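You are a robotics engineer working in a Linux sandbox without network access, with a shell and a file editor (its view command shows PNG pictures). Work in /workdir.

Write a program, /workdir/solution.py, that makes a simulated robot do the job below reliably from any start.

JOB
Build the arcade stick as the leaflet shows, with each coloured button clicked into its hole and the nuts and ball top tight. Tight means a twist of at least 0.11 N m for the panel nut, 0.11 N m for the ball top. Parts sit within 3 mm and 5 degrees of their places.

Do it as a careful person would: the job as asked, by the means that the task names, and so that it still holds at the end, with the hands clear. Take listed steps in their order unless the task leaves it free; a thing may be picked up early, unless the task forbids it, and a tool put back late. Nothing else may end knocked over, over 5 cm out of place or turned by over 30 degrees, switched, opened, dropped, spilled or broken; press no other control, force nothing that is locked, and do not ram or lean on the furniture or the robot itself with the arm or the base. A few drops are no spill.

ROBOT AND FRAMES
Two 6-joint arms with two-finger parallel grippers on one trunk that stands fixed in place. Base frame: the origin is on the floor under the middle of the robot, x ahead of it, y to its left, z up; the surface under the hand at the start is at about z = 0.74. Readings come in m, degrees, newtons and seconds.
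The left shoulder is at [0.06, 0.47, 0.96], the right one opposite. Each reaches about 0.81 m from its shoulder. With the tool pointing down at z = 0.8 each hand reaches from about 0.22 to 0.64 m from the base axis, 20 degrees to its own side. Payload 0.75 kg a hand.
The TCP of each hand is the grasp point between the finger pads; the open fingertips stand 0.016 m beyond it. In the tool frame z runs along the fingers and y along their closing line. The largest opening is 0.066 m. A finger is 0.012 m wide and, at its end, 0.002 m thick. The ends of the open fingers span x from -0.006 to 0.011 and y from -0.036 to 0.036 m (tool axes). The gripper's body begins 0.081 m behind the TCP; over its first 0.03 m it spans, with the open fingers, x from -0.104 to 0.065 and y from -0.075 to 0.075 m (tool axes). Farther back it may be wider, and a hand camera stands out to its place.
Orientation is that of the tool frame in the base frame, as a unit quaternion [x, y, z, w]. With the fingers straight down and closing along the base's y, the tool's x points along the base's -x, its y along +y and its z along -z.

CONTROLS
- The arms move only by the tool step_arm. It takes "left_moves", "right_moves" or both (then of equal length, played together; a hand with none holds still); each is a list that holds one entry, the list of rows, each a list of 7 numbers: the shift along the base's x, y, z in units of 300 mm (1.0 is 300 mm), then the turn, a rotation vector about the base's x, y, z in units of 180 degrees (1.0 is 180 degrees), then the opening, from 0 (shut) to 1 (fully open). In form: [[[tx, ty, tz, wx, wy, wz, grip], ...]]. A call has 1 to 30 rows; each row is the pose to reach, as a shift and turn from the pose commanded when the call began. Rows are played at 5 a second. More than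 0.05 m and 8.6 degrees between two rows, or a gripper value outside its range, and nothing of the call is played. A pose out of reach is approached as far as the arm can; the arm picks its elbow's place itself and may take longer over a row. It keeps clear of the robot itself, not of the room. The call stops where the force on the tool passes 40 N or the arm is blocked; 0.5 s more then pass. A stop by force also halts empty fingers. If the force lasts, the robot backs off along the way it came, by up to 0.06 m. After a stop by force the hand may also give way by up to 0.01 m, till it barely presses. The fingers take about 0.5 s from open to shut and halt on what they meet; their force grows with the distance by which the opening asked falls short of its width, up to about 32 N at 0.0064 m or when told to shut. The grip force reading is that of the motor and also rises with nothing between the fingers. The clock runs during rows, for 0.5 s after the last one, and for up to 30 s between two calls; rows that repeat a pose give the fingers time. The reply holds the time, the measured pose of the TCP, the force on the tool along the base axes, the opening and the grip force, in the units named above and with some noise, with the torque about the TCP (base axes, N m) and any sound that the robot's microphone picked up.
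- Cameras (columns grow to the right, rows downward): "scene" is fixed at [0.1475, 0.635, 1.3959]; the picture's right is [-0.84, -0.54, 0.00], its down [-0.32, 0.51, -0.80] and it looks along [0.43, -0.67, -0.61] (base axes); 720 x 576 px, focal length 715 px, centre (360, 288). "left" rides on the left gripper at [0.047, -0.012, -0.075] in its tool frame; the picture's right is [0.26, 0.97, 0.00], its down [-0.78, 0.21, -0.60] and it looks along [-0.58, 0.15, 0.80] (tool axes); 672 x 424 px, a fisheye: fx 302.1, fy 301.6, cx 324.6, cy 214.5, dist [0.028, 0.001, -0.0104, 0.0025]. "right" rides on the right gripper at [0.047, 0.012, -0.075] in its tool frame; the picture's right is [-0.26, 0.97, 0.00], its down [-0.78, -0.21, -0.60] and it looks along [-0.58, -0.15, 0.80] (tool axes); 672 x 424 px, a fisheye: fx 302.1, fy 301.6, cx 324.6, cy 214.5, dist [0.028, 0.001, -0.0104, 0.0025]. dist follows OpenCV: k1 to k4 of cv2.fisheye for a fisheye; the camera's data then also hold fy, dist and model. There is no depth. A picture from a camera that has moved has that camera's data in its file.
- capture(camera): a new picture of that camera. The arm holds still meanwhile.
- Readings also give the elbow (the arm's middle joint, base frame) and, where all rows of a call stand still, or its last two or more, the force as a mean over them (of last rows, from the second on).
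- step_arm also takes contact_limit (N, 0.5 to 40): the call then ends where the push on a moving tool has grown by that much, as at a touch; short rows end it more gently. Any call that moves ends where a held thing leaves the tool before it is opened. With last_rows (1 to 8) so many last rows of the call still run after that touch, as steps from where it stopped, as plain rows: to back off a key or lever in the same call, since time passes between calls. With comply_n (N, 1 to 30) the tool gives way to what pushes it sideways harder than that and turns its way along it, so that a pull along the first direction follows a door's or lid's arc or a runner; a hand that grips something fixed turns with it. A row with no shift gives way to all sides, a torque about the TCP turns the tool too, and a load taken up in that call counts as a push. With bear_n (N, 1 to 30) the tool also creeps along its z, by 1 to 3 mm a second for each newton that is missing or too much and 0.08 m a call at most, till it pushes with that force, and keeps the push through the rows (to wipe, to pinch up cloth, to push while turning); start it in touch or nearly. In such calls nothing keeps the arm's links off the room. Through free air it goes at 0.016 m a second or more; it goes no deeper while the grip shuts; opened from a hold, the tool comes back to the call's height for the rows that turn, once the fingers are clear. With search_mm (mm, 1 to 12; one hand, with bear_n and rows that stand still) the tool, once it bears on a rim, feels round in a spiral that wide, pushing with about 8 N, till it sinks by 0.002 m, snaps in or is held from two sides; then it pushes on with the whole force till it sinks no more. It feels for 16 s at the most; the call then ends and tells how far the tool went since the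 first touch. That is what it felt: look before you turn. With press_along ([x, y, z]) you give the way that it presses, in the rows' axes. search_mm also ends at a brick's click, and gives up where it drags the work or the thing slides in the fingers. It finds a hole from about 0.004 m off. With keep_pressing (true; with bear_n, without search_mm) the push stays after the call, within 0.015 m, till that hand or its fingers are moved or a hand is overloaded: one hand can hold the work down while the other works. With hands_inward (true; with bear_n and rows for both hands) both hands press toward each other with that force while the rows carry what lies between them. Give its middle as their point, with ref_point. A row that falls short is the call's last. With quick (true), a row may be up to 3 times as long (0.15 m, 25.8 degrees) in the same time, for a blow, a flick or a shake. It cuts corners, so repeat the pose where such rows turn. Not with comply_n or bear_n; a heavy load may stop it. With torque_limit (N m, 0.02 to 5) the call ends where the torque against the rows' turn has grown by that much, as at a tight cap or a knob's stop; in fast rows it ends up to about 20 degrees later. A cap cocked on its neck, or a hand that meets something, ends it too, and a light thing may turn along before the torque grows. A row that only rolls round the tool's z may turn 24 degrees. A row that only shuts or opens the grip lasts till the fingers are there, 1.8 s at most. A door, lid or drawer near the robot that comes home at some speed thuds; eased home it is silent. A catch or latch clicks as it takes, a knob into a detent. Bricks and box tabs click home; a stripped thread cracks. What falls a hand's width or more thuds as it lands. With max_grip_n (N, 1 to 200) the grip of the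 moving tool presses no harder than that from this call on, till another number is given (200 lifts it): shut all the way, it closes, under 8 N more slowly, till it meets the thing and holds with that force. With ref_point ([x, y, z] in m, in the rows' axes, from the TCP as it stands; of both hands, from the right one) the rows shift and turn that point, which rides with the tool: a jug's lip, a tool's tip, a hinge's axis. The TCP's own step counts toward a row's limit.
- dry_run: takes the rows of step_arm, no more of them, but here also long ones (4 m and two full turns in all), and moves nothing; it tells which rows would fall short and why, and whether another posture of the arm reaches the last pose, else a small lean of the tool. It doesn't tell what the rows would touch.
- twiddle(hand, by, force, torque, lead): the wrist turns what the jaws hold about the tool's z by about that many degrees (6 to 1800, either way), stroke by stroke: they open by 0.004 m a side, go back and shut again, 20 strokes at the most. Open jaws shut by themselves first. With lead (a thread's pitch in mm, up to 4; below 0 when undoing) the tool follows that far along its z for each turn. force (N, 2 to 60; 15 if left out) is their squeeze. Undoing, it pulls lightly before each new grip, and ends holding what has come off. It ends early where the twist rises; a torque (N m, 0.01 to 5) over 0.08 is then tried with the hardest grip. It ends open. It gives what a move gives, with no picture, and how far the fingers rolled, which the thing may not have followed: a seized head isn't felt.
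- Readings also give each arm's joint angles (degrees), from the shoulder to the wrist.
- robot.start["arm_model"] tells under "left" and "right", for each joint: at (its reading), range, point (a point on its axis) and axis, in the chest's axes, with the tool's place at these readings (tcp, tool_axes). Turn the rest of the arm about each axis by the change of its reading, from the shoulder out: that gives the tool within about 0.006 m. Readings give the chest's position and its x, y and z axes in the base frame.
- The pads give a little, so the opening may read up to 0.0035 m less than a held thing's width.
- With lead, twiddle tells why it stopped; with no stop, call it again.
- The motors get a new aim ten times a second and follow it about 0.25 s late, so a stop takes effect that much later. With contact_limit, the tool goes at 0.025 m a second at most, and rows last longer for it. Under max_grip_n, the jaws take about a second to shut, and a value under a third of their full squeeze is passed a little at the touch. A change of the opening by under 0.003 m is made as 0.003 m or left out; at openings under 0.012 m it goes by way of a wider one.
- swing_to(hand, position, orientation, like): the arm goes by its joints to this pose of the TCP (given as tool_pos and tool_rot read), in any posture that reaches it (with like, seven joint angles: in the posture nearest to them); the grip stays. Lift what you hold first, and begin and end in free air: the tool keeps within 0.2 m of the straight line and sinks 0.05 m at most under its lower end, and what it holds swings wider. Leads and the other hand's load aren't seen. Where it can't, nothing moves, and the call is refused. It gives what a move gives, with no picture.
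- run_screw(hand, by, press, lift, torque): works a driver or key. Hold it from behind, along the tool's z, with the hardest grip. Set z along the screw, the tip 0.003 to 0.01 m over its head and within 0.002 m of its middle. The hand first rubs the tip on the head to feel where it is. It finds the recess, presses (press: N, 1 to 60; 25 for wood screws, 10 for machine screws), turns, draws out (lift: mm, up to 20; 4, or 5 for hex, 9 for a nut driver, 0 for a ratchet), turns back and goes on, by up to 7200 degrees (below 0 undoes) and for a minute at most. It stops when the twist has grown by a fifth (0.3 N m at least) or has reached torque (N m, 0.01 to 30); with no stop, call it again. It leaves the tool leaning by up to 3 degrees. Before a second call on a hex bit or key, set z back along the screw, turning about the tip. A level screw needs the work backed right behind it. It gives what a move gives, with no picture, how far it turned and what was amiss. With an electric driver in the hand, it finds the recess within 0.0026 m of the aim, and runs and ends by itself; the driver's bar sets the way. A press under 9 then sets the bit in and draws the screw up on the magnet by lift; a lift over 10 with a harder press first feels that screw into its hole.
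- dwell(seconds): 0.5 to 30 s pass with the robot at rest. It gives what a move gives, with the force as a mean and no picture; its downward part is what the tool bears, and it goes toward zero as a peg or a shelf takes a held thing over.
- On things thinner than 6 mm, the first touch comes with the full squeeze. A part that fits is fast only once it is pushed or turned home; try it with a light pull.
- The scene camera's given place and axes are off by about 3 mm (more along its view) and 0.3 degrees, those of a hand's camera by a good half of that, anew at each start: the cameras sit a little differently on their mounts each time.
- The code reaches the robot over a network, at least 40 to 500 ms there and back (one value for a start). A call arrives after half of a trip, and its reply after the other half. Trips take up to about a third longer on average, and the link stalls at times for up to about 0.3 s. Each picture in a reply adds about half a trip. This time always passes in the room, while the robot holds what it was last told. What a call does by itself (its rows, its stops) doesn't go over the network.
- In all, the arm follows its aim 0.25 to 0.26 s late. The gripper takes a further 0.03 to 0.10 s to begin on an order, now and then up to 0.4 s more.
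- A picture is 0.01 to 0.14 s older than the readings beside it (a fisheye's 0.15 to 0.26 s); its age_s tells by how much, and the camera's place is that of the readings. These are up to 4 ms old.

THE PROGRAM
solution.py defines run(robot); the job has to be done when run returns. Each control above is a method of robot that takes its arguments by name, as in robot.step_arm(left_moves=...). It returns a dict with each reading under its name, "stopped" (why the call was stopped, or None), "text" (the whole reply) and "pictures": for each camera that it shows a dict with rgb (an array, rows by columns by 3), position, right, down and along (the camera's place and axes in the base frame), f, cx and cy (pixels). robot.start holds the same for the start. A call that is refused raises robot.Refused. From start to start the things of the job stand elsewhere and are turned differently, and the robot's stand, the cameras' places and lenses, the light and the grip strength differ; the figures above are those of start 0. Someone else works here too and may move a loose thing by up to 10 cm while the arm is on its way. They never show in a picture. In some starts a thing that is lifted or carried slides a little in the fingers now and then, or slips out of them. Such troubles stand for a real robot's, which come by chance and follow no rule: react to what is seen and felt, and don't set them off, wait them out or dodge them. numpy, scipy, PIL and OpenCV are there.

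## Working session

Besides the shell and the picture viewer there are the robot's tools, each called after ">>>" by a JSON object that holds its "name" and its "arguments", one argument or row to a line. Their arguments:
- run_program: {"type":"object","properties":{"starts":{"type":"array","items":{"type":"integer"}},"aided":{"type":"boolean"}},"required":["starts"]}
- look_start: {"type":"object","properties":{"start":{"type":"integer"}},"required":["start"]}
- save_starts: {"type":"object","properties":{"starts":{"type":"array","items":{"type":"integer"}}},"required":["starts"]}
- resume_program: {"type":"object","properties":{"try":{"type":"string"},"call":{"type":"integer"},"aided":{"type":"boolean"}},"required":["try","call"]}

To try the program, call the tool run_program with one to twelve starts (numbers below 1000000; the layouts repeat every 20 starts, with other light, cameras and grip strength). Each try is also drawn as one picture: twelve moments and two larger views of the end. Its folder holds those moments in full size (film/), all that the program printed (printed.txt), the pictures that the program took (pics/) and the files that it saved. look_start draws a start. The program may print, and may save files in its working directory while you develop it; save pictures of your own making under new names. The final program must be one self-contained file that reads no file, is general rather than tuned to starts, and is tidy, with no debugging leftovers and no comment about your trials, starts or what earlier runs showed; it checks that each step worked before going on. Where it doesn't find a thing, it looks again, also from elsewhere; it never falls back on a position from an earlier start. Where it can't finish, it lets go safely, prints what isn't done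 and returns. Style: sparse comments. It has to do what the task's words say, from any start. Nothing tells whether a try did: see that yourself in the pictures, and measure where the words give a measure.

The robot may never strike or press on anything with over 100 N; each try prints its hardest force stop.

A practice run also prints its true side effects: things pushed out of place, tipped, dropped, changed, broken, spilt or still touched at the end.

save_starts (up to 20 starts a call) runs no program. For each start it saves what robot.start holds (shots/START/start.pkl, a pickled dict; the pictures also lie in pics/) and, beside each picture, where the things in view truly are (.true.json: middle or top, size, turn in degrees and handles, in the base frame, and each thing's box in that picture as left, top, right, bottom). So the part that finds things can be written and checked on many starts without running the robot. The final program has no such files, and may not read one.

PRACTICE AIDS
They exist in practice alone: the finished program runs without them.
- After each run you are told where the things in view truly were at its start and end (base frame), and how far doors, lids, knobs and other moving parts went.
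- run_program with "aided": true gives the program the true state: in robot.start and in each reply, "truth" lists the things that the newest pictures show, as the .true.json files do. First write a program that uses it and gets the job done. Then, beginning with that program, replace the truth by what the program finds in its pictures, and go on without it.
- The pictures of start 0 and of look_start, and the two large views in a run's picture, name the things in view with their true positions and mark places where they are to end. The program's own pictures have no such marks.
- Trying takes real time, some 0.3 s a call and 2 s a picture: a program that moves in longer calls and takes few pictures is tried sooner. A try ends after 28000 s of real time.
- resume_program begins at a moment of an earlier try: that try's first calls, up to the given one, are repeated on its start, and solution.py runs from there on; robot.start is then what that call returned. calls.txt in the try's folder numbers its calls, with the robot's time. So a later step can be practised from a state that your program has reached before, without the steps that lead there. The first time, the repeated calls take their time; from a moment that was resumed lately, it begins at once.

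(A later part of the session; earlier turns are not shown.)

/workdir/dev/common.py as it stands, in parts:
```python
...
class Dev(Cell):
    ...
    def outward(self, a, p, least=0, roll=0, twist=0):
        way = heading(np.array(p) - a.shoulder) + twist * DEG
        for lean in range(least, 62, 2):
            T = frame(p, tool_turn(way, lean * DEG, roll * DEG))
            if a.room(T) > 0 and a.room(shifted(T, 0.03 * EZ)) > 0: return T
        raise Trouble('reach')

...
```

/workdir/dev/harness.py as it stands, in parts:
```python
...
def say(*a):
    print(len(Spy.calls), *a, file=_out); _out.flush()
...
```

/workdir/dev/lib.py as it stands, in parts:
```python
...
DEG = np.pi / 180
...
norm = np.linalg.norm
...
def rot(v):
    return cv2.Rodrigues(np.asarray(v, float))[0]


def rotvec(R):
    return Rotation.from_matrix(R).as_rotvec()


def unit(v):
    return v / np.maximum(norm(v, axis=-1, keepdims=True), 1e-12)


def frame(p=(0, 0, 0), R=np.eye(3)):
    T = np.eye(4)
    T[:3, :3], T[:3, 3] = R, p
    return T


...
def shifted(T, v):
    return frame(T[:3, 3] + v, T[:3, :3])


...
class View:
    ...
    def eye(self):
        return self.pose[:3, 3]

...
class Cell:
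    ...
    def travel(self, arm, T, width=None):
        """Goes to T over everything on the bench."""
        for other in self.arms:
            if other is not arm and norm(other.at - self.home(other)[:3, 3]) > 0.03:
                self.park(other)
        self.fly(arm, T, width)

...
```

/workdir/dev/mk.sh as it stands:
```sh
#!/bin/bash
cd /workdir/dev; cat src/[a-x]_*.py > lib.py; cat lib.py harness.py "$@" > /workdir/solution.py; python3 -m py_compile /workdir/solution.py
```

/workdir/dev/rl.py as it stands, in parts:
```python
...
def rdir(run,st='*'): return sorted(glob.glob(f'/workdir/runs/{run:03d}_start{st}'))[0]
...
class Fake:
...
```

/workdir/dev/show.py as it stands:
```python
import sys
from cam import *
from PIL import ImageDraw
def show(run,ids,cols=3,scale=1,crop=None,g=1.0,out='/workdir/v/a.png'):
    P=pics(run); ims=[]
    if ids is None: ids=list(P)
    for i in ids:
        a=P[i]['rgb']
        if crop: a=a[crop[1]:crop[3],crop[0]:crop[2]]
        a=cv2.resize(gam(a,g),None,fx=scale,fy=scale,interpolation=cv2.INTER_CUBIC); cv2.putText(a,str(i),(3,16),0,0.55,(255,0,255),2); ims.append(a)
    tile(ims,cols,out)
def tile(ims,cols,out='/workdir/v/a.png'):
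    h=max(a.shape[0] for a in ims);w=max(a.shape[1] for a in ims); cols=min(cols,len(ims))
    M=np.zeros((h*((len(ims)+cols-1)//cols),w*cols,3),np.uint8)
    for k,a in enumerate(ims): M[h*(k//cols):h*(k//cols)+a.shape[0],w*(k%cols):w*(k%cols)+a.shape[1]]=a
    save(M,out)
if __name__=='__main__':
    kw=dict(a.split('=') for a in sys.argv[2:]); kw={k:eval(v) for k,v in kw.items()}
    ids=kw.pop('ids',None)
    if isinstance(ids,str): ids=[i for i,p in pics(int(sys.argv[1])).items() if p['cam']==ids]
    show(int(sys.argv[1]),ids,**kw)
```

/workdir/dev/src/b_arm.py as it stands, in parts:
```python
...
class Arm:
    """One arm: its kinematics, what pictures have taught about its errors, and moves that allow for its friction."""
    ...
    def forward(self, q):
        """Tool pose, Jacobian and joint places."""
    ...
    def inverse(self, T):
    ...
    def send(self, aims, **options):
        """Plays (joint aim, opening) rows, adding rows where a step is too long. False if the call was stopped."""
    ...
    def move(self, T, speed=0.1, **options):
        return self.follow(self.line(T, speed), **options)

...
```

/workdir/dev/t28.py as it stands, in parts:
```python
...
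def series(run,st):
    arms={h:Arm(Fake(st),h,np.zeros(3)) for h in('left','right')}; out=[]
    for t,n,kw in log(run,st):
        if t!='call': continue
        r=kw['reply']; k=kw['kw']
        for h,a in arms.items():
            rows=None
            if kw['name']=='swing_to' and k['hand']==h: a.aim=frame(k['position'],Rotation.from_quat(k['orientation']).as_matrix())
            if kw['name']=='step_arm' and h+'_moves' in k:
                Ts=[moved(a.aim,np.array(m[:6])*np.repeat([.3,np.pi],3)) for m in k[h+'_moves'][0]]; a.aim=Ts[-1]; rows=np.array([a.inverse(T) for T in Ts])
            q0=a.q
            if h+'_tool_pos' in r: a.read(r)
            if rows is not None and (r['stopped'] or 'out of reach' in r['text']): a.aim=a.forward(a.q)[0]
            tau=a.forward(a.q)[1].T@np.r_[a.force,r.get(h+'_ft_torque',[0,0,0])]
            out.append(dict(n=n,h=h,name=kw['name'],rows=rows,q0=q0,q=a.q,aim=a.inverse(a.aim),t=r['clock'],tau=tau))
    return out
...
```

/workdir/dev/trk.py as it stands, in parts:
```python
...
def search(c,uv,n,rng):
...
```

```bash
cd /workdir/dev; sed -i "s/t=r\['clock'\]/t=r.get('clock',0)/" t28.py; python3 t28.py 10 2 left 55 75;python3 t28.py 10 2 right 78 97; python3 t28.py 10 2 left 102 117
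```

```text
55 step 126.2 3 dq [ 0.05 -0.02  0.02 -0.01 -0.05  0.02] edge [-0.07 -1.02 -0.59  0.14  0.11  0.02] last [-0.07 -1.02 -0.59  0.14  0.11  0.02] tau [ 0.08  0.25 -0.46 -0.03 -0.49  0.02]
56 step 131.9 24 dq [-55.34  51.78 -54.21   0.21  -6.16  -3.73] edge [ 0.14 -0.29 -0.94  0.03 -0.08  0.03] last [ 0.24 -1.21 -0.62  0.   -0.03  0.23] tau [ 0.4   0.08 -0.16  0.09 -0.11 -0.04]
57 capt 0.0 0 dq [0. 0. 0. 0. 0. 0.] edge [ 0.24 -1.21 -0.62  0.   -0.03  0.23] last [ 0.24 -1.21 -0.62  0.   -0.03  0.23] tau [ 0.37 -0.05 -0.29  0.11 -0.24  0.  ]
58 step 134.2 4 dq [ 0.41  0.36  0.17 -0.11 -1.21  0.43] edge [ 0.08 -0.42 -0.18 -0.03  0.08  0.26] last [ 0.03 -1.25 -0.53  0.    0.14  0.12] tau [-0.43 -0.03 -0.82 -0.24 -0.65 -0.05]
59 step 136.5 7 dq [-0.03  2.18  1.97 -0.11 -3.65  0.2 ] edge [-0.01 -0.5   0.09  0.16 -0.55 -0.25] last [-0.01 -0.5   0.09  0.16 -0.55 -0.25] tau [-0.24 -0.82 -0.32 -0.05  0.15  0.02]
60 step 138.0 3 dq [-0.    0.34  0.33  0.22 -0.94 -0.48] edge [-0.07 -0.61  0.21  0.03 -0.62  0.06] last [-0.07 -0.61  0.21  0.03 -0.62  0.06] tau [ 0.07 -0.69 -0.33 -0.03  0.09  0.01]
61 step 139.4 3 dq [ 0.01  0.11  0.32 -0.2  -0.7   0.47] edge [-0.13 -0.51  0.21  0.09 -0.56  0.01] last [-0.13 -0.51  0.21  0.09 -0.56  0.01] tau [-0.2  -0.99 -0.68 -0.03 -0.07  0.02]
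62 step 141.7 6 dq [-0.04 -0.    0.29 -0.11 -0.39  0.01] edge [-0.1  -0.51 -0.08  0.2  -0.17 -0.  ] last [-0.1  -0.51 -0.08  0.2  -0.17 -0.  ] tau [ 0.06 -4.43 -2.88 -0.06 -0.47  0.01]
63 step 144.2 8 dq [ 0.02 -1.46 -1.15 -0.01  2.85 -0.02] edge [ 0.02 -2.61 -0.92  0.04  0.06  0.17] last [ 0.01 -1.82 -0.51  0.04 -0.02  0.13] tau [ 0.37  0.36 -0.94  0.03 -0.91 -0.05]
64 capt 0.0 0 dq [0. 0. 0. 0. 0. 0.] edge [ 0.01 -1.82 -0.51  0.04 -0.02  0.13] last [ 0.01 -1.82 -0.51  0.04 -0.02  0.13] tau [ 0.34  0.24 -1.06  0.07 -1.03 -0.  ]
65 step 147.2 7 dq [ 0.02 -4.21 -8.43  0.03 12.38  0.01] edge [ 0.   -2.45 -1.26 -0.08  0.45  0.25] last [ 0.   -2.45 -1.26 -0.08  0.45  0.25] tau [ 0.16  2.4   1.05  0.16 -0.28 -0.02]
66 step 151.3 16 dq [21.44 11.03 -8.97  0.66 -1.5  -1.51] edge [ 0.06 -0.33 -0.51  0.05 -0.11 -0.21] last [ 0.04 -1.27 -1.02 -0.    0.13 -0.06] tau [-0.54  2.62  2.74 -0.12  1.49 -0.02]
67 capt 0.0 0 dq [0. 0. 0. 0. 0. 0.] edge [ 0.04 -1.27 -1.02 -0.    0.13 -0.06] last [ 0.04 -1.27 -1.02 -0.    0.13 -0.06] tau [-0.56  2.73  2.85 -0.07  1.59 -0.  ]
68 step 153.7 4 dq [-0.01  0.76  0.56 -0.25 -1.78  0.02] edge [ 0.19 -0.2  -0.26 -0.09 -0.39 -0.01] last [ 0.15 -1.18 -0.72 -0.03 -0.15 -0.01] tau [-0.36  2.44  2.89 -0.02  1.7  -0.03]
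69 capt 0.0 0 dq [0. 0. 0. 0. 0. 0.] edge [ 0.15 -1.18 -0.72 -0.03 -0.15 -0.01] last [ 0.15 -1.18 -0.72 -0.03 -0.15 -0.01] tau [-0.4   2.6   3.05 -0.01  1.87 -0.  ]
70 step 155.8 3 dq [ 0.16  0.22  1.66  0.04 -2.17 -0.33] edge [ 0.09 -0.38 -0.63  0.11  0.24 -0.21] last [ 0.09 -0.38 -0.63  0.11  0.24 -0.21] tau [-0.02 -1.1  -0.86 -0.05 -0.21 -0.  ]
71 step 157.3 3 dq [ 0.03  0.03 -1.01  0.11  0.77 -0.19] edge [-0.09 -1.94 -0.55  0.04 -0.05 -0.05] last [-0.09 -1.94 -0.55  0.04 -0.05 -0.05] tau [-0.09  1.73  0.94  0.06  0.17  0.03]
72 capt 0.0 0 dq [0. 0. 0. 0. 0. 0.] edge [-0.09 -1.94 -0.55  0.04 -0.05 -0.05] last [-0.09 -1.94 -0.55  0.04 -0.05 -0.05] tau [-0.05  1.58  0.79  0.03  0.01 -0.  ]
73 step 159.7 4 dq [-0.07 -0.07  0.06  0.09 -0.04 -0.1 ] edge [-0.02 -1.87 -0.61 -0.05 -0.02  0.05] last [-0.02 -1.87 -0.61 -0.05 -0.02  0.05] tau [ 0.21  0.32 -0.75  0.04 -0.91  0.04]
74 step 162.2 8 dq [-0.   -1.33 -4.9   0.03  5.91  0.21] edge [ 0.05 -2.35 -0.77 -0.13  0.19  0.13] last [ 0.06 -1.37 -0.31 -0.06 -0.04 -0.07] tau [ 0.29 -1.2  -2.    0.01 -1.52  0.01]
75 capt 0.0 0 dq [0. 0. 0. 0. 0. 0.] edge [ 0.06 -1.37 -0.31 -0.06 -0.04 -0.07] last [ 0.06 -1.37 -0.31 -0.06 -0.04 -0.07] tau [ 0.32 -1.34 -2.13  0.03 -1.65 -0.  ]
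78 step 172.2 3 dq [-0.11 -0.01 -0.01  0.08  0.11 -0.18] edge [ 0.   -0.95 -0.58 -0.    0.05  0.02] last [ 0.   -0.95 -0.58 -0.    0.05  0.02] tau [ 0.02  0.33 -0.22  0.   -0.3   0.01]
79 step 178.9 29 dq [ 47.64  60.01 -54.21   9.55 -16.66 -35.71] edge [ 0.05 -0.47  0.17  0.21 -0.62 -0.05] last [-0.11 -1.28 -0.26  0.19 -0.43  0.14] tau [0.27 0.03 0.1  0.12 0.1  0.05]
80 capt 0.0 0 dq [0. 0. 0. 0. 0. 0.] edge [-0.11 -1.28 -0.26  0.19 -0.43  0.14] last [-0.11 -1.28 -0.26  0.19 -0.43  0.14] tau [ 0.31 -0.01  0.07  0.08  0.07  0.  ]
81 step 181.3 4 dq [ 0.01  0.48 -0.35 -0.31 -0.63  1.12] edge [ 0.13 -0.25 -1.05  0.12 -0.24  0.11] last [-0.04 -1.   -0.59  0.18 -0.    0.02] tau [-0.03  0.57  0.98 -0.07  0.56 -0.03]
82 step 183.3 5 dq [ 0.01  0.94 -0.02  0.47 -1.16 -0.54] edge [ 0.16 -0.24 -1.11 -0.12  0.24  0.28] last [ 0.16 -0.24 -1.11 -0.12  0.24  0.28] tau [ 0.02  0.08  1.   -0.12  0.74 -0.04]
83 step 184.8 3 dq [-0.01  0.39  0.14  0.02  0.25  0.02] edge [ 0.19 -0.24 -0.47 -0.26  0.34  0.42] last [ 0.19 -0.24 -0.47 -0.26  0.34  0.42] tau [-0.21 -0.73 -0.28  0.04  0.06  0.04]
84 step 186.2 3 dq [ 0.06  0.86 -0.88 -0.4   0.03  0.19] edge [ 0.17 -0.71 -0.29  0.04 -0.51  0.29] last [ 0.17 -0.71 -0.29  0.04 -0.51  0.29] tau [-0.01  0.37  1.34 -0.09  1.05 -0.01]
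85 step 188.5 6 dq [ 0.04 -0.    0.05  0.06 -0.13 -0.  ] edge [ 0.12 -0.71 -0.34 -0.01 -0.38  0.29] last [ 0.12 -0.71 -0.34 -0.01 -0.38  0.29] tau [ 0.11 -0.38  0.04  0.03  0.25  0.01]
86 step 191.2 8 dq [ 0.01 -2.02 -0.54 -0.5   2.95  0.8 ] edge [-0.21 -2.38 -0.64  0.14  0.01  0.05] last [-0.07 -1.66 -0.08  0.16 -0.23 -0.02] tau [-0.64 -0.4  -1.29 -0.16 -0.94  0.  ]
87 capt 0.0 0 dq [0. 0. 0. 0. 0. 0.] edge [-0.07 -1.66 -0.08  0.16 -0.23 -0.02] last [-0.07 -1.66 -0.08  0.16 -0.23 -0.02] tau [-0.63 -0.46 -1.35 -0.1  -0.99 -0.  ]
88 step 194.2 7 dq [-0.27 -5.9  -6.59 -0.59 12.39  1.77] edge [-0.05 -2.4  -0.64 -0.25 -0.06  0.44] last [-0.05 -2.4  -0.64 -0.25 -0.06  0.44] tau [ 0.18  1.64  0.65 -0.   -0.21 -0.03]
89 step 198.3 16 dq [-16.7    1.12  14.98   5.82 -11.74 -21.94] edge [ 0.15 -0.49  0.09  0.08 -0.33 -0.07] last [ 0.01 -1.31 -0.47  0.05 -0.11  0.02] tau [ 0.3  -0.01  0.13  0.    0.09 -0.04]
90 capt 0.0 0 dq [0. 0. 0. 0. 0. 0.] edge [ 0.01 -1.31 -0.47  0.05 -0.11  0.02] last [ 0.01 -1.31 -0.47  0.05 -0.11  0.02] tau [ 0.28  0.05  0.18  0.06  0.14 -0.  ]
91 step 200.6 4 dq [-0.28  1.51 -1.28  1.51  0.1  -1.12] edge [-0.11 -0.46 -0.75 -0.02  0.02 -0.1 ] last [ 0.02 -1.33 -0.26 -0.09 -0.19  0.06] tau [ 0.13 -0.14 -0.59  0.03 -0.37 -0.03]
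92 capt 0.0 0 dq [0. 0. 0. 0. 0. 0.] edge [ 0.02 -1.33 -0.26 -0.09 -0.19  0.06] last [ 0.02 -1.33 -0.26 -0.09 -0.19  0.06] tau [ 0.09 -0.21 -0.66  0.09 -0.45 -0.  ]
93 step 202.8 3 dq [-0.16  0.48  0.24  0.28 -0.5  -0.48] edge [-0.1  -0.43 -0.01  0.3  -0.27 -0.18] last [-0.1  -0.43 -0.01  0.3  -0.27 -0.18] tau [-0.07 -0.78 -0.44  0.03 -0.01 -0.01]
94 step 204.3 3 dq [-0.01  0.31 -0.1   0.41 -0.52 -0.33] edge [ 0.09 -0.41 -0.79  0.1  -0.01 -0.02] last [ 0.09 -0.41 -0.79  0.1  -0.01 -0.02] tau [ 0.26  0.19  1.19 -0.09  0.95 -0.01]
95 step 205.8 3 dq [ 0.    0.08 -0.04 -0.02  0.28  0.11] edge [ 0.15 -0.28  0.09  0.03 -0.    0.18] last [ 0.15 -0.28  0.09  0.03 -0.    0.18] tau [-0.23 -3.69 -2.26  0.21 -0.27  0.01]
96 capt 0.0 0 dq [0. 0. 0. 0. 0. 0.] edge [ 0.15 -0.28  0.09  0.03 -0.    0.18] last [ 0.15 -0.28  0.09  0.03 -0.    0.18] tau [-0.28 -3.93 -2.5   0.25 -0.51 -0.  ]
97 step 208.7 4 dq [-0.07  0.07  0.33  0.02 -0.08  0.01] edge [ 0.22 -0.34 -0.23  0.    0.08  0.18] last [ 0.22 -0.34 -0.23  0.    0.08  0.18] tau [-0.32 -2.   -1.36  0.13 -0.34  0.02]
102 step 221.0 3 dq [ 0.08 -0.06  0.02 -0.18 -0.06  0.  ] edge [ 0.11 -0.94 -0.52  0.02  0.   -0.  ] last [ 0.11 -0.94 -0.52  0.02  0.   -0.  ] tau [ 0.09  0.43 -0.28  0.03 -0.31 -0.02]
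103 step 226.7 24 dq [ -28.62   45.2   -24.11   23.32  -16.9  -106.33] edge [-0.   -0.23 -0.18  0.25 -0.1  -0.17] last [ 0.01 -1.11 -0.61  0.19  0.06 -0.05] tau [ 0.11  0.83  0.96 -0.16  0.27 -0.04]
104 capt 0.0 0 dq [0. 0. 0. 0. 0. 0.] edge [ 0.01 -1.11 -0.61  0.19  0.06 -0.05] last [ 0.01 -1.11 -0.61  0.19  0.06 -0.05] tau [ 0.1   0.94  1.07 -0.12  0.38  0.  ]
105 step 229.2 4 dq [ 0.09  0.9  -0.5   0.61 -0.93 -0.38] edge [ 0.13 -0.43 -0.64  0.3  -0.21 -0.05] last [ 0.12 -1.26 -0.24  0.2  -0.06  0.05] tau [-0.59  0.26 -0.38 -0.1  -0.3   0.  ]
106 step 230.7 3 dq [ 0.14  0.57  0.1   0.1  -0.89 -0.11] edge [ 0.07 -0.32  0.18  0.51 -0.27 -0.36] last [ 0.07 -0.32  0.18  0.51 -0.27 -0.36] tau [-0.09 -0.95 -0.84  0.06 -0.13 -0.01]
107 step 233.0 6 dq [-0.    0.18  0.06  0.08  0.03 -0.01] edge [ 0.07 -0.5   0.12  0.43 -0.3  -0.35] last [ 0.07 -0.5   0.12  0.43 -0.3  -0.35] tau [ 0.08 -0.58 -0.09 -0.02  0.07 -0.02]
108 step 235.5 8 dq [ 0.01 -2.86 -0.26 -0.79  2.91  1.61] edge [ 0.07 -1.98 -0.81 -0.01  0.19  0.02] last [ 0.05 -1.18 -0.55  0.09  0.03 -0.06] tau [0.41 0.62 0.21 0.11 0.01 0.01]
109 capt 0.0 0 dq [0. 0. 0. 0. 0. 0.] edge [ 0.05 -1.18 -0.55  0.09  0.03 -0.06] last [ 0.05 -1.18 -0.55  0.09  0.03 -0.06] tau [ 0.39  0.51  0.1   0.11 -0.11  0.  ]
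110 step 238.7 8 dq [ 0.1  -9.25 -6.14 -2.78 14.2   6.01] edge [ 0.03 -1.96 -0.85  0.07  0.28  0.45] last [ 0.03 -1.96 -0.85  0.07  0.28  0.45] tau [ 0.05  1.17  0.45 -0.02 -0.32 -0.01]
111 step 244.5 24 dq [-10.56  37.29 -62.71 -16.57   4.96  85.98] edge [-0.02 -1.31  1.17 -0.22 -0.97  0.23] last [ 0.02 -2.1   1.45 -0.1  -1.15  0.06] tau [ 0.14 -0.72 -0.95 -0.03 -0.92 -0.01]
112 capt 0.0 0 dq [0. 0. 0. 0. 0. 0.] edge [ 0.02 -2.1   1.45 -0.1  -1.15  0.06] last [ 0.02 -2.1   1.45 -0.1  -1.15  0.06] tau [ 0.15 -0.87 -1.11  0.04 -1.08  0.  ]
113 step 246.9 4 dq [-0.03 -1.38  5.38 -0.18 -4.19 -0.32] edge [ 0.03 -2.41 -0.33 -0.22 -0.01 -0.  ] last [ 0.04 -1.73 -0.51 -0.05  0.11  0.13] tau [ 0.13  0.08 -0.16 -0.01 -0.29 -0.02]
114 capt 0.0 0 dq [0. 0. 0. 0. 0. 0.] edge [ 0.04 -1.73 -0.51 -0.05  0.11  0.13] last [ 0.04 -1.73 -0.51 -0.05  0.11  0.13] tau [ 0.12  0.13 -0.11  0.04 -0.24 -0.  ]
115 step 249.5 5 dq [ 0.04 -0.34  2.36  0.02 -1.94 -0.15] edge [ 0.04 -2.31 -0.48  0.11 -0.04 -0.04] last [ 0.04 -2.31 -0.48  0.11 -0.04 -0.04] tau [-0.04 -0.69 -2.27 -0.07 -2.58 -0.01]
116 step 251.4 5 dq [-0.03 -0.28  2.8  -0.11 -2.91  0.07] edge [ 0.01 -0.33 -0.97  0.31  0.23 -0.34] last [ 0.01 -0.33 -0.97  0.31  0.23 -0.34] tau [-0.04 -1.57 -1.31  0.01 -0.67  0.01]
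117 capt 0.0 0 dq [0. 0. 0. 0. 0. 0.] edge [ 0.01 -0.33 -0.97  0.31  0.23 -0.34] last [ 0.01 -0.33 -0.97  0.31  0.23 -0.34] tau [-0.04 -1.7  -1.43 -0.03 -0.79 -0.  ]
```

```bash
cd /workdir/dev; cat > e8.py <<'E'


def run(robot):
    d = Dev(robot); a = d.right
    T = d.outward(a, (0.03, -0.03, 0.88), 25)
    d.travel(a, T)
    base = a.inverse(a.aim); q0 = a.q.copy()
    for j, step, n in ((5, .1, 12), (4, .1, 12), (3, .1, 12), (0, .04, 12), (2, .15, 12), (1, .2, 12)):
        for k in list(range(1, n + 1)) + list(range(n - 1, -n // 2, -1)):
            aim = base + np.eye(6)[j] * step * k * DEG
            a.send([(aim, a.opening)] * 2)
            say('j', j + 1, 'aim %.2f' % (step * k), (a.q - q0) / DEG, 'F', a.force, a.reply['right_ft_torque'])
        d.travel(a, shifted(T, (0, 0, .02))); a.move(T); base = a.inverse(a.aim); q0 = a.q.copy()
E
./mk.sh common.py e8.py
```

```text
(no output)
```

>>> {"name": "run_program", "arguments": {
  "starts": [2],
  "aided": true
}}

```text
start 2: the program ran to its end; ended at 272 s after 196 calls; force stops 0; side effects: none; picture: runs/011_start2/film.png
truly, at the start (base frame, m): encoder board middle [0.35, 0.08, 0.766], turned -90.0 degrees; joystick unit middle [0.306, -0.05, 0.794], turned 67.0 degrees; top panel middle [0.465, 0.228, 0.765], turned 0.0 degrees; shaft sleeve middle [0.504, -0.152, 0.768], turned -178.0 degrees; dust washer middle [0.333, -0.175, 0.761], turned -90.0 degrees; panel nut middle [0.385, -0.175, 0.756], turned 0.0 degrees; panel nut middle [0.397, -0.241, 0.756], turned -33.0 degrees; panel nut middle [0.439, -0.336, 0.756], turned -9.0 degrees; panel nut middle [0.394, -0.303, 0.756], turned -156.0 degrees; blue arcade button middle [0.554, -0.368, 0.755],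 turned -128.0 degrees; red arcade button middle [0.497, -0.358, 0.755], turned -70.0 degrees; yellow arcade button middle [0.511, -0.246, 0.765], turned -90.0 degrees; white arcade button middle [0.563, -0.246, 0.765], turned -90.0 degrees; white arcade button middle [0.459, -0.192, 0.765], turned -90.0 degrees; yellow arcade button middle [0.511, -0.192, 0.765], turned -90.0 degrees; blue arcade button middle [0.563, -0.192, 0.765], turned -90.0 degrees
truly, at the end (base frame, m): encoder board middle [0.35, 0.08, 0.766], turned -90.0 degrees; joystick unit middle [0.306, -0.05, 0.794], turned 67.0 degrees; top panel middle [0.465, 0.228, 0.765], turned 0.0 degrees; shaft sleeve middle [0.504, -0.152, 0.768], turned -178.0 degrees; dust washer middle [0.333, -0.175, 0.761], turned -90.0 degrees; panel nut middle [0.385, -0.175, 0.756], turned 0.0 degrees; panel nut middle [0.397, -0.241, 0.756], turned -33.0 degrees; panel nut middle [0.439, -0.336, 0.756], turned -9.0 degrees; panel nut middle [0.394, -0.303, 0.756], turned -156.0 degrees; blue arcade button middle [0.554, -0.368, 0.755], turned -128.0 degrees; red arcade button middle [0.497, -0.358, 0.755], turned -70.0 degrees; yellow arcade button middle [0.511, -0.246, 0.765], turned -90.0 degrees; white arcade button middle [0.459, -0.192, 0.765], turned -90.0 degrees; yellow arcade button middle [0.511, -0.192, 0.765], turned -90.0 degrees; blue arcade button middle [0.563, -0.192, 0.765], turned -90.0 degrees; red arcade button middle [0.419, -0.391, 0.755], turned -149.0 degrees
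```

```bash
cd /workdir/dev; cat plt.py; cat > t29.py <<'E'
from t28 import *
import re
rows=[l for l in open(rdir(11)+'/out.txt') if ' j ' in l]
D={}
for l in rows:
    j=int(l.split()[2]); aim=float(l.split()[4]); q=[float(x) for x in re.search(r'\[(.*?)\]',l).group(1).split()]; D.setdefault(j,[]).append([aim]+q)
for j,v in D.items():
    v=np.array(v); print('joint',j); print(' aim',' '.join('%5.2f'%x for x in v[:,0]))
    for k in range(6):
        if np.ptp(v[:,k+1])>.06: print('  q%d'%(k+1),' '.join('%5.2f'%x for x in v[:,k+1]))
E
python3 t29.py
```

```text
import numpy as np,cv2
from show import tile
PAL=[(220,0,0),(0,0,220),(0,160,0),(230,140,0),(160,0,160),(0,160,160)]
def plot(series,W=330,H=200,cols=4,line=False):
    ims=[]
    for name,x,y,col in series:
        a=np.full((H,W,3),255,np.uint8); x=np.array(x,float);y=np.array(y,float)
        x0,x1,y0,y1=x.min(),x.max(),y.min(),y.max()
        f=lambda u,v:(int(10+(W-20)*(u-x0)/(x1-x0+1e-9)),int(H-10-(H-35)*(v-y0)/(y1-y0+1e-9)))
        cv2.line(a,f(x0,0),f(x1,0),(200,200,200));cv2.line(a,f(0,y0),f(0,y1),(200,200,200))
        for u,v,c in zip(x,y,np.broadcast_to(col,x.shape)): cv2.circle(a,f(u,v),2,PAL[int(c)%6],-1)
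        cv2.putText(a,f'{name} x[{x0:.2f},{x1:.2f}] y[{y0:.2f},{y1:.2f}]',(3,12),0,0.38,(0,0,0)); a[-1]=a[:,-1]=0
        ims.append(a)
    tile(ims,cols)
joint 6
 aim  0.10  0.20  0.30  0.40  0.50  0.60  0.70  0.80  0.90  1.00  1.10  1.20  1.10  1.00  0.90  0.80  0.70  0.60  0.50  0.40  0.30  0.20  0.10  0.00 -0.10 -0.20 -0.30 -0.40 -0.50
  q2  0.01 -0.00  0.03  0.02  0.01  0.00 -0.00 -0.00 -0.01 -0.04 -0.04 -0.03 -0.05 -0.05 -0.08 -0.09 -0.11 -0.10 -0.10 -0.06 -0.08 -0.09 -0.09 -0.09 -0.12 -0.16 -0.15 -0.16 -0.14
  q3 -0.05 -0.06 -0.02  0.00  0.01  0.02  0.02  0.02  0.02  0.03  0.03  0.02  0.07  0.07  0.27  0.28  0.28  0.25  0.21  0.14  0.16  0.15  0.16  0.16  0.24  0.15  0.10  0.07  0.01
  q4  0.06  0.06 -0.03 -0.11 -0.11 -0.12 -0.12 -0.10 -0.10 -0.11 -0.10 -0.11 -0.11 -0.11 -0.11 -0.22 -0.23 -0.23 -0.23 -0.21 -0.29 -0.33 -0.34 -0.34 -0.34 -0.31 -0.32 -0.32 -0.32
  q5  0.02  0.02 -0.55 -0.49 -0.49 -0.48 -0.48 -0.47 -0.47 -0.45 -0.46 -0.47 -0.51 -0.51 -0.56 -0.24 -0.23 -0.24 -0.20 -0.20 -0.26 -0.35 -0.37 -0.37 -0.46 -0.04 -0.03 -0.04 -0.01
  q6 -0.04 -0.04  0.25  0.27  0.27  0.48  0.47  0.52  0.52  0.51  0.79  0.79  0.79  0.79  0.86  0.88  0.85  0.85  0.85  0.85  0.58  0.58  0.58  0.58  0.58  0.09  0.07  0.07  0.07
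joint 5
 aim  0.10  0.20  0.30  0.40  0.50  0.60  0.70  0.80  0.90  1.00  1.10  1.20  1.10  1.00  0.90  0.80  0.70  0.60  0.50  0.40  0.30  0.20  0.10  0.00 -0.10 -0.20 -0.30 -0.40 -0.50
  q1 -0.01 -0.02 -0.03 -0.00 -0.01 -0.00 -0.00 -0.01 -0.02 -0.02 -0.02 -0.02 -0.02 -0.02 -0.03 -0.02 -0.03 -0.03 -0.03 -0.04 -0.04 -0.05 -0.06 -0.06 -0.06 -0.06 -0.06 -0.07 -0.07
  q2 -0.02 -0.02 -0.03 -0.05 -0.06 -0.06 -0.06 -0.07 -0.07 -0.07 -0.07 -0.07 -0.06 -0.07 -0.08 -0.06 -0.09 -0.09 -0.10 -0.09 -0.08 -0.06 -0.01 -0.03 -0.04 -0.05 -0.04 -0.11 -0.10
  q3  0.01  0.00 -0.03 -0.01 -0.00 -0.01 -0.01 -0.00 -0.32 -0.34 -0.34 -0.36 -0.36 -0.35 -0.33 -0.37  0.09  0.09  0.09 -0.16 -0.23 -0.30 -0.35 -0.30 -0.29 -0.27 -0.29 -0.23 -0.23
  q4  0.06 -0.01 -0.01 -0.01 -0.01 -0.12 -0.12 -0.12 -0.12 -0.13 -0.13 -0.13 -0.13 -0.13 -0.13 -0.13 -0.13 -0.13 -0.13 -0.13 -0.12 -0.12 -0.10 -0.10 -0.10 -0.10 -0.10 -0.10 -0.10
  q5  0.15  0.51  0.50  0.53  0.54  0.62  0.62  0.63  1.52  1.51  1.51  1.50  1.49  1.50  1.44  1.49  0.61  0.61  0.62  0.79  0.82  0.85  0.39  0.35  0.36  0.35  0.33 -0.11 -0.11
joint 4
 aim  0.10  0.20  0.30  0.40  0.50  0.60  0.70  0.80  0.90  1.00  1.10  1.20  1.10  1.00  0.90  0.80  0.70  0.60  0.50  0.40  0.30  0.20  0.10  0.00 -0.10 -0.20 -0.30 -0.40 -0.50
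  q2  0.00 -0.01 -0.03 -0.04 -0.04 -0.06 -0.07 -0.08 -0.02 -0.06 -0.05 -0.06 -0.06 -0.08 -0.09 -0.11 -0.14 -0.15 -0.14 -0.14 -0.16 -0.15 -0.16 -0.17 -0.17 -0.17 -0.22 -0.20 -0.21
  q3 -0.03 -0.02  0.01 -0.01 -0.08 -0.08 -0.12 -0.15 -0.09 -0.01  0.00  0.01  0.01  0.03  0.03  0.04  0.21  0.22  0.26  0.19  0.13  0.10  0.08  0.11  0.11  0.12  0.28  0.19  0.17
  q4 -0.01 -0.01  0.01  0.01  0.01  0.12  0.12  0.13  0.91  0.90  0.90  0.90  0.90  0.90  0.90  0.90  0.55  0.50  0.41  0.41  0.40  0.01  0.01  0.01  0.01  0.01 -0.29 -0.29 -0.29
  q5 -0.12 -0.14 -0.12 -0.05 -0.01  0.09  0.15  0.13 -0.13 -0.21 -0.20 -0.19 -0.19 -0.17 -0.20 -0.22 -0.53 -0.50 -0.20 -0.15 -0.10 -0.12 -0.12 -0.32 -0.32 -0.31 -0.40 -0.31 -0.31
  q6  0.00  0.00  0.32  0.43  0.43  0.42  0.41  0.44  0.31  0.35  0.35  0.35  0.35  0.35  0.35  0.31  0.33  0.33  0.31  0.31  0.31  0.32  0.32  0.31  0.31  0.31  0.34  0.34  0.34
joint 1
 aim  0.04  0.08  0.12  0.16  0.20  0.24  0.28  0.32  0.36  0.40  0.44  0.48  0.44  0.40  0.36  0.32  0.28  0.24  0.20  0.16  0.12  0.08  0.04  0.00 -0.04 -0.08 -0.12 -0.16 -0.20
  q1  0.00 -0.01 -0.00  0.01  0.14  0.14  0.21  0.22  0.22  0.29  0.36  0.36  0.38  0.37  0.39  0.39  0.40  0.39  0.29  0.29  0.28  0.17  0.17  0.15  0.14  0.03  0.02  0.02 -0.09
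  q2  0.00 -0.02 -0.03 -0.03 -0.03 -0.05 -0.09 -0.08 -0.09 -0.12 -0.07 -0.07 -0.09 -0.09 -0.09 -0.07 -0.08 -0.08 -0.08 -0.10 -0.12 -0.10 -0.10 -0.11 -0.11 -0.11 -0.12 -0.12 -0.09
  q3  0.00  0.01  0.02  0.01 -0.00  0.03  0.08  0.03  0.03 -0.10 -0.19 -0.20 -0.18 -0.21 -0.30 -0.35 -0.36 -0.36 -0.31 -0.27 -0.23 -0.26 -0.26 -0.25 -0.27 -0.30 -0.29 -0.30 -0.34
  q4  0.00 -0.00 -0.00  0.00 -0.02 -0.02 -0.02 -0.02 -0.02 -0.06 -0.04 -0.04 -0.06 -0.04 -0.05 -0.05 -0.06 -0.06 -0.05 -0.05 -0.05 -0.00 -0.00  0.06  0.06  0.06  0.08  0.08  0.18
  q5  0.00  0.01  0.03  0.02  0.02  0.01 -0.01  0.04  0.04  0.48  0.49  0.48  0.49  0.48  0.52  0.55  0.53  0.53  0.56  0.50  0.49  0.46  0.46  0.47  0.46  0.52  0.50  0.50  0.45
  q6  0.00 -0.00 -0.00  0.00  0.08  0.08  0.20  0.20  0.20  0.06  0.07  0.08  0.07 -0.00 -0.03 -0.03 -0.13 -0.13 -0.13 -0.13 -0.13 -0.09 -0.09 -0.11 -0.11 -0.11 -0.11 -0.11 -0.30
joint 3
 aim  0.15  0.30  0.45  0.60  0.75  0.90  1.05  1.20  1.35  1.50  1.65  1.80  1.65  1.50  1.35  1.20  1.05  0.90  0.75  0.60  0.45  0.30  0.15  0.00 -0.15 -0.30 -0.45 -0.60 -0.75
  q3 -0.06 -0.05 -0.08 -0.10  0.01  0.43  0.27  0.30  0.83  0.92  0.91  1.28  1.28  1.06  0.69  0.56  0.60  0.56 -0.17 -0.18 -0.18 -0.24 -0.28 -0.58 -0.71 -0.71 -0.93 -1.20 -1.25
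  q4  0.00 -0.01 -0.01 -0.02 -0.02 -0.02 -0.02  0.00 -0.01  0.00  0.00  0.01  0.01 -0.01  0.01 -0.02 -0.00 -0.00 -0.02  0.18  0.18  0.19  0.13  0.12  0.11  0.10  0.10  0.11  0.10
  q5  0.05 -0.04  0.64  0.63  0.31  0.14  0.67  0.58  0.21  0.00  0.28  0.09  0.09  0.48  0.78  0.14  0.12  0.47  0.81  0.61  0.61  0.15  0.41  0.60  0.17  0.19  0.54  0.68  0.33
  q6  0.00 -0.00 -0.01 -0.02 -0.03 -0.02 -0.02 -0.02 -0.02 -0.02 -0.00 -0.01 -0.01 -0.00 -0.00 -0.02 -0.01 -0.02 -0.02 -0.01 -0.01 -0.14 -0.08 -0.08 -0.10 -0.09 -0.10 -0.10 -0.11
joint 2
 aim  0.20  0.40  0.60  0.80  1.00  1.20  1.40  1.60  1.80  2.00  2.20  2.40  2.20  2.00  1.80  1.60  1.40  1.20  1.00  0.80  0.60  0.40  0.20  0.00 -0.20 -0.40 -0.60 -0.80 -1.00
  q2 -0.01 -0.01 -0.03 -0.03  0.01  0.03  0.09  0.27  0.67  0.87  0.90  1.12  1.14  1.14  1.14  1.16  1.17  1.16  1.14  1.14  1.11  1.06  0.92  0.85  0.80  0.47  0.29  0.09 -0.46
  q3  0.30  0.28  0.42  0.38  0.29  0.29  0.30  0.38  0.38  0.34  0.40  0.42  0.42  0.42  0.41  0.04  0.12  0.10  0.10  0.25  0.26 -0.03  0.14  0.18 -0.01 -0.01 -0.05  0.00  0.30
  q4  0.13  0.21  0.03  0.04  0.03  0.04  0.04  0.25  0.24  0.22  0.22  0.42  0.42  0.31  0.31  0.32  0.31  0.29  0.34  0.24  0.24  0.22  0.21  0.22  0.22  0.22  0.22  0.29  0.30
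  q5 -0.26 -0.31 -0.49 -0.12 -0.11 -0.39 -0.49 -0.52 -0.22 -0.26 -0.58 -0.50 -0.28 -0.19 -0.20  0.23 -0.27 -0.01 -0.02 -0.33 -0.23  0.18 -0.44 -0.31  0.13 -0.11 -0.16 -0.16 -0.39
  q6 -0.01 -0.02  0.01  0.01  0.01  0.00  0.01  0.02 -0.40 -0.39 -0.40 -0.42 -0.41 -0.43 -0.43 -0.43 -0.42 -0.44 -0.41 -0.39 -0.39 -0.39 -0.40 -0.40 -0.39 -0.40 -0.41 -0.40 -0.41
```

```bash
cd /workdir/dev; cat > t30.py <<'E'
from t28 import *
S=[s for s in series(11,2) if s['h']=='right' and s['name']=='step_arm'][2:]
S2=[s for s in series(10,2) if s['h']=='right' and s['name']=='step_arm']
a=Arm(Fake(2),'right',np.zeros(3))
A=[a.forward(s['aim'])[0] for s in S]; Q=np.array([s['q'] for s in S]); M0=[a.forward(s['q0'])[0] for s in S]
def score(f,idx=(3,4,5)):
    E=np.array([a.inverse(f(T,M)) for T,M in zip(A,M0)])-Q
    return E.std(0)/DEG
rq=lambda x,s: np.round(np.asarray(x)/s)*s
P=lambda T: rq(T[:3,3],1e-3)
print('none',score(lambda T,M:T))
print('pos',score(lambda T,M:frame(P(T),T[:3,:3])))
res=[]
def ortho(R):
    u,_,v=np.linalg.svd(R); return u@v
H={}
for s in (0.5*DEG,0.01,0.005,1*DEG,0.18*DEG,0.36*DEG):
    H['rotvec',s]=lambda T,M,s=s:frame(P(T),rot(rq(rotvec(T[:3,:3]),s)))
    H['relrotvec',s]=lambda T,M,s=s:frame(P(T),rot(rq(rotvec(T[:3,:3]@M[:3,:3].T),s))@M[:3,:3])
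    H['quat',s]=lambda T,M,s=s:frame(P(T),Rotation.from_quat(rq(Rotation.from_matrix(T[:3,:3]).as_quat(),s)).as_matrix())
    H['mat',s]=lambda T,M,s=s:frame(P(T),ortho(rq(T[:3,:3],s)))
    for o in ('xyz','zyx','ZYZ','zxy','yxz','xzy','yzx'):
        H[o,s]=lambda T,M,s=s,o=o:frame(P(T),Rotation.from_euler(o,rq(Rotation.from_matrix(T[:3,:3]).as_euler(o),s)).as_matrix())
    for i,j in ((2,1),(2,0),(0,1),(1,2),(0,2)):
        def f(T,M,s=s,i=i,j=j):
            R=rq(T[:3,:3],s); u=unit(R[:,i]); v=unit(R[:,j]-u*(u@R[:,j])); O=np.zeros((3,3)); O[:,i]=u;O[:,j]=v; k=3-i-j; O[:,k]=np.cross(O[:,(k+1)%3],O[:,(k+2)%3]); return frame(P(T),O)
        H['axes%d%d'%(i,j),s]=f
res=sorted([(norm((sc:=score(f))[3:]),k,sc) for k,f in H.items()],key=lambda r:r[0])
for r in res[:8]: print(r)
E
python3 t30.py
```

```text
none [0.06 0.33 0.17 0.14 0.23 0.19]
pos [0.07 0.33 0.23 0.14 0.24 0.2 ]
(np.float64(0.34615421889902853), ('ZYZ', 0.003141592653589793), array([0.07, 0.33, 0.22, 0.14, 0.25, 0.2 ]))
(np.float64(0.3484362839623879), ('xyz', 0.003141592653589793), array([0.07, 0.33, 0.23, 0.15, 0.25, 0.19]))
(np.float64(0.35091839121217683), ('mat', 0.003141592653589793), array([0.07, 0.33, 0.24, 0.15, 0.25, 0.19]))
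(np.float64(0.35180958690910275), ('zyx', 0.003141592653589793), array([0.07, 0.34, 0.23, 0.15, 0.24, 0.2 ]))
(np.float64(0.35513219177915517), ('yxz', 0.003141592653589793), array([0.07, 0.33, 0.23, 0.15, 0.25, 0.21]))
(np.float64(0.36084637323412716), ('axes12', 0.003141592653589793), array([0.07, 0.34, 0.26, 0.16, 0.27, 0.19]))
(np.float64(0.3621867254030664), ('rotvec', 0.003141592653589793), array([0.07, 0.34, 0.24, 0.16, 0.25, 0.21]))
(np.float64(0.365045407341582), ('zxy', 0.003141592653589793), array([0.07, 0.33, 0.23, 0.16, 0.26, 0.21]))
```

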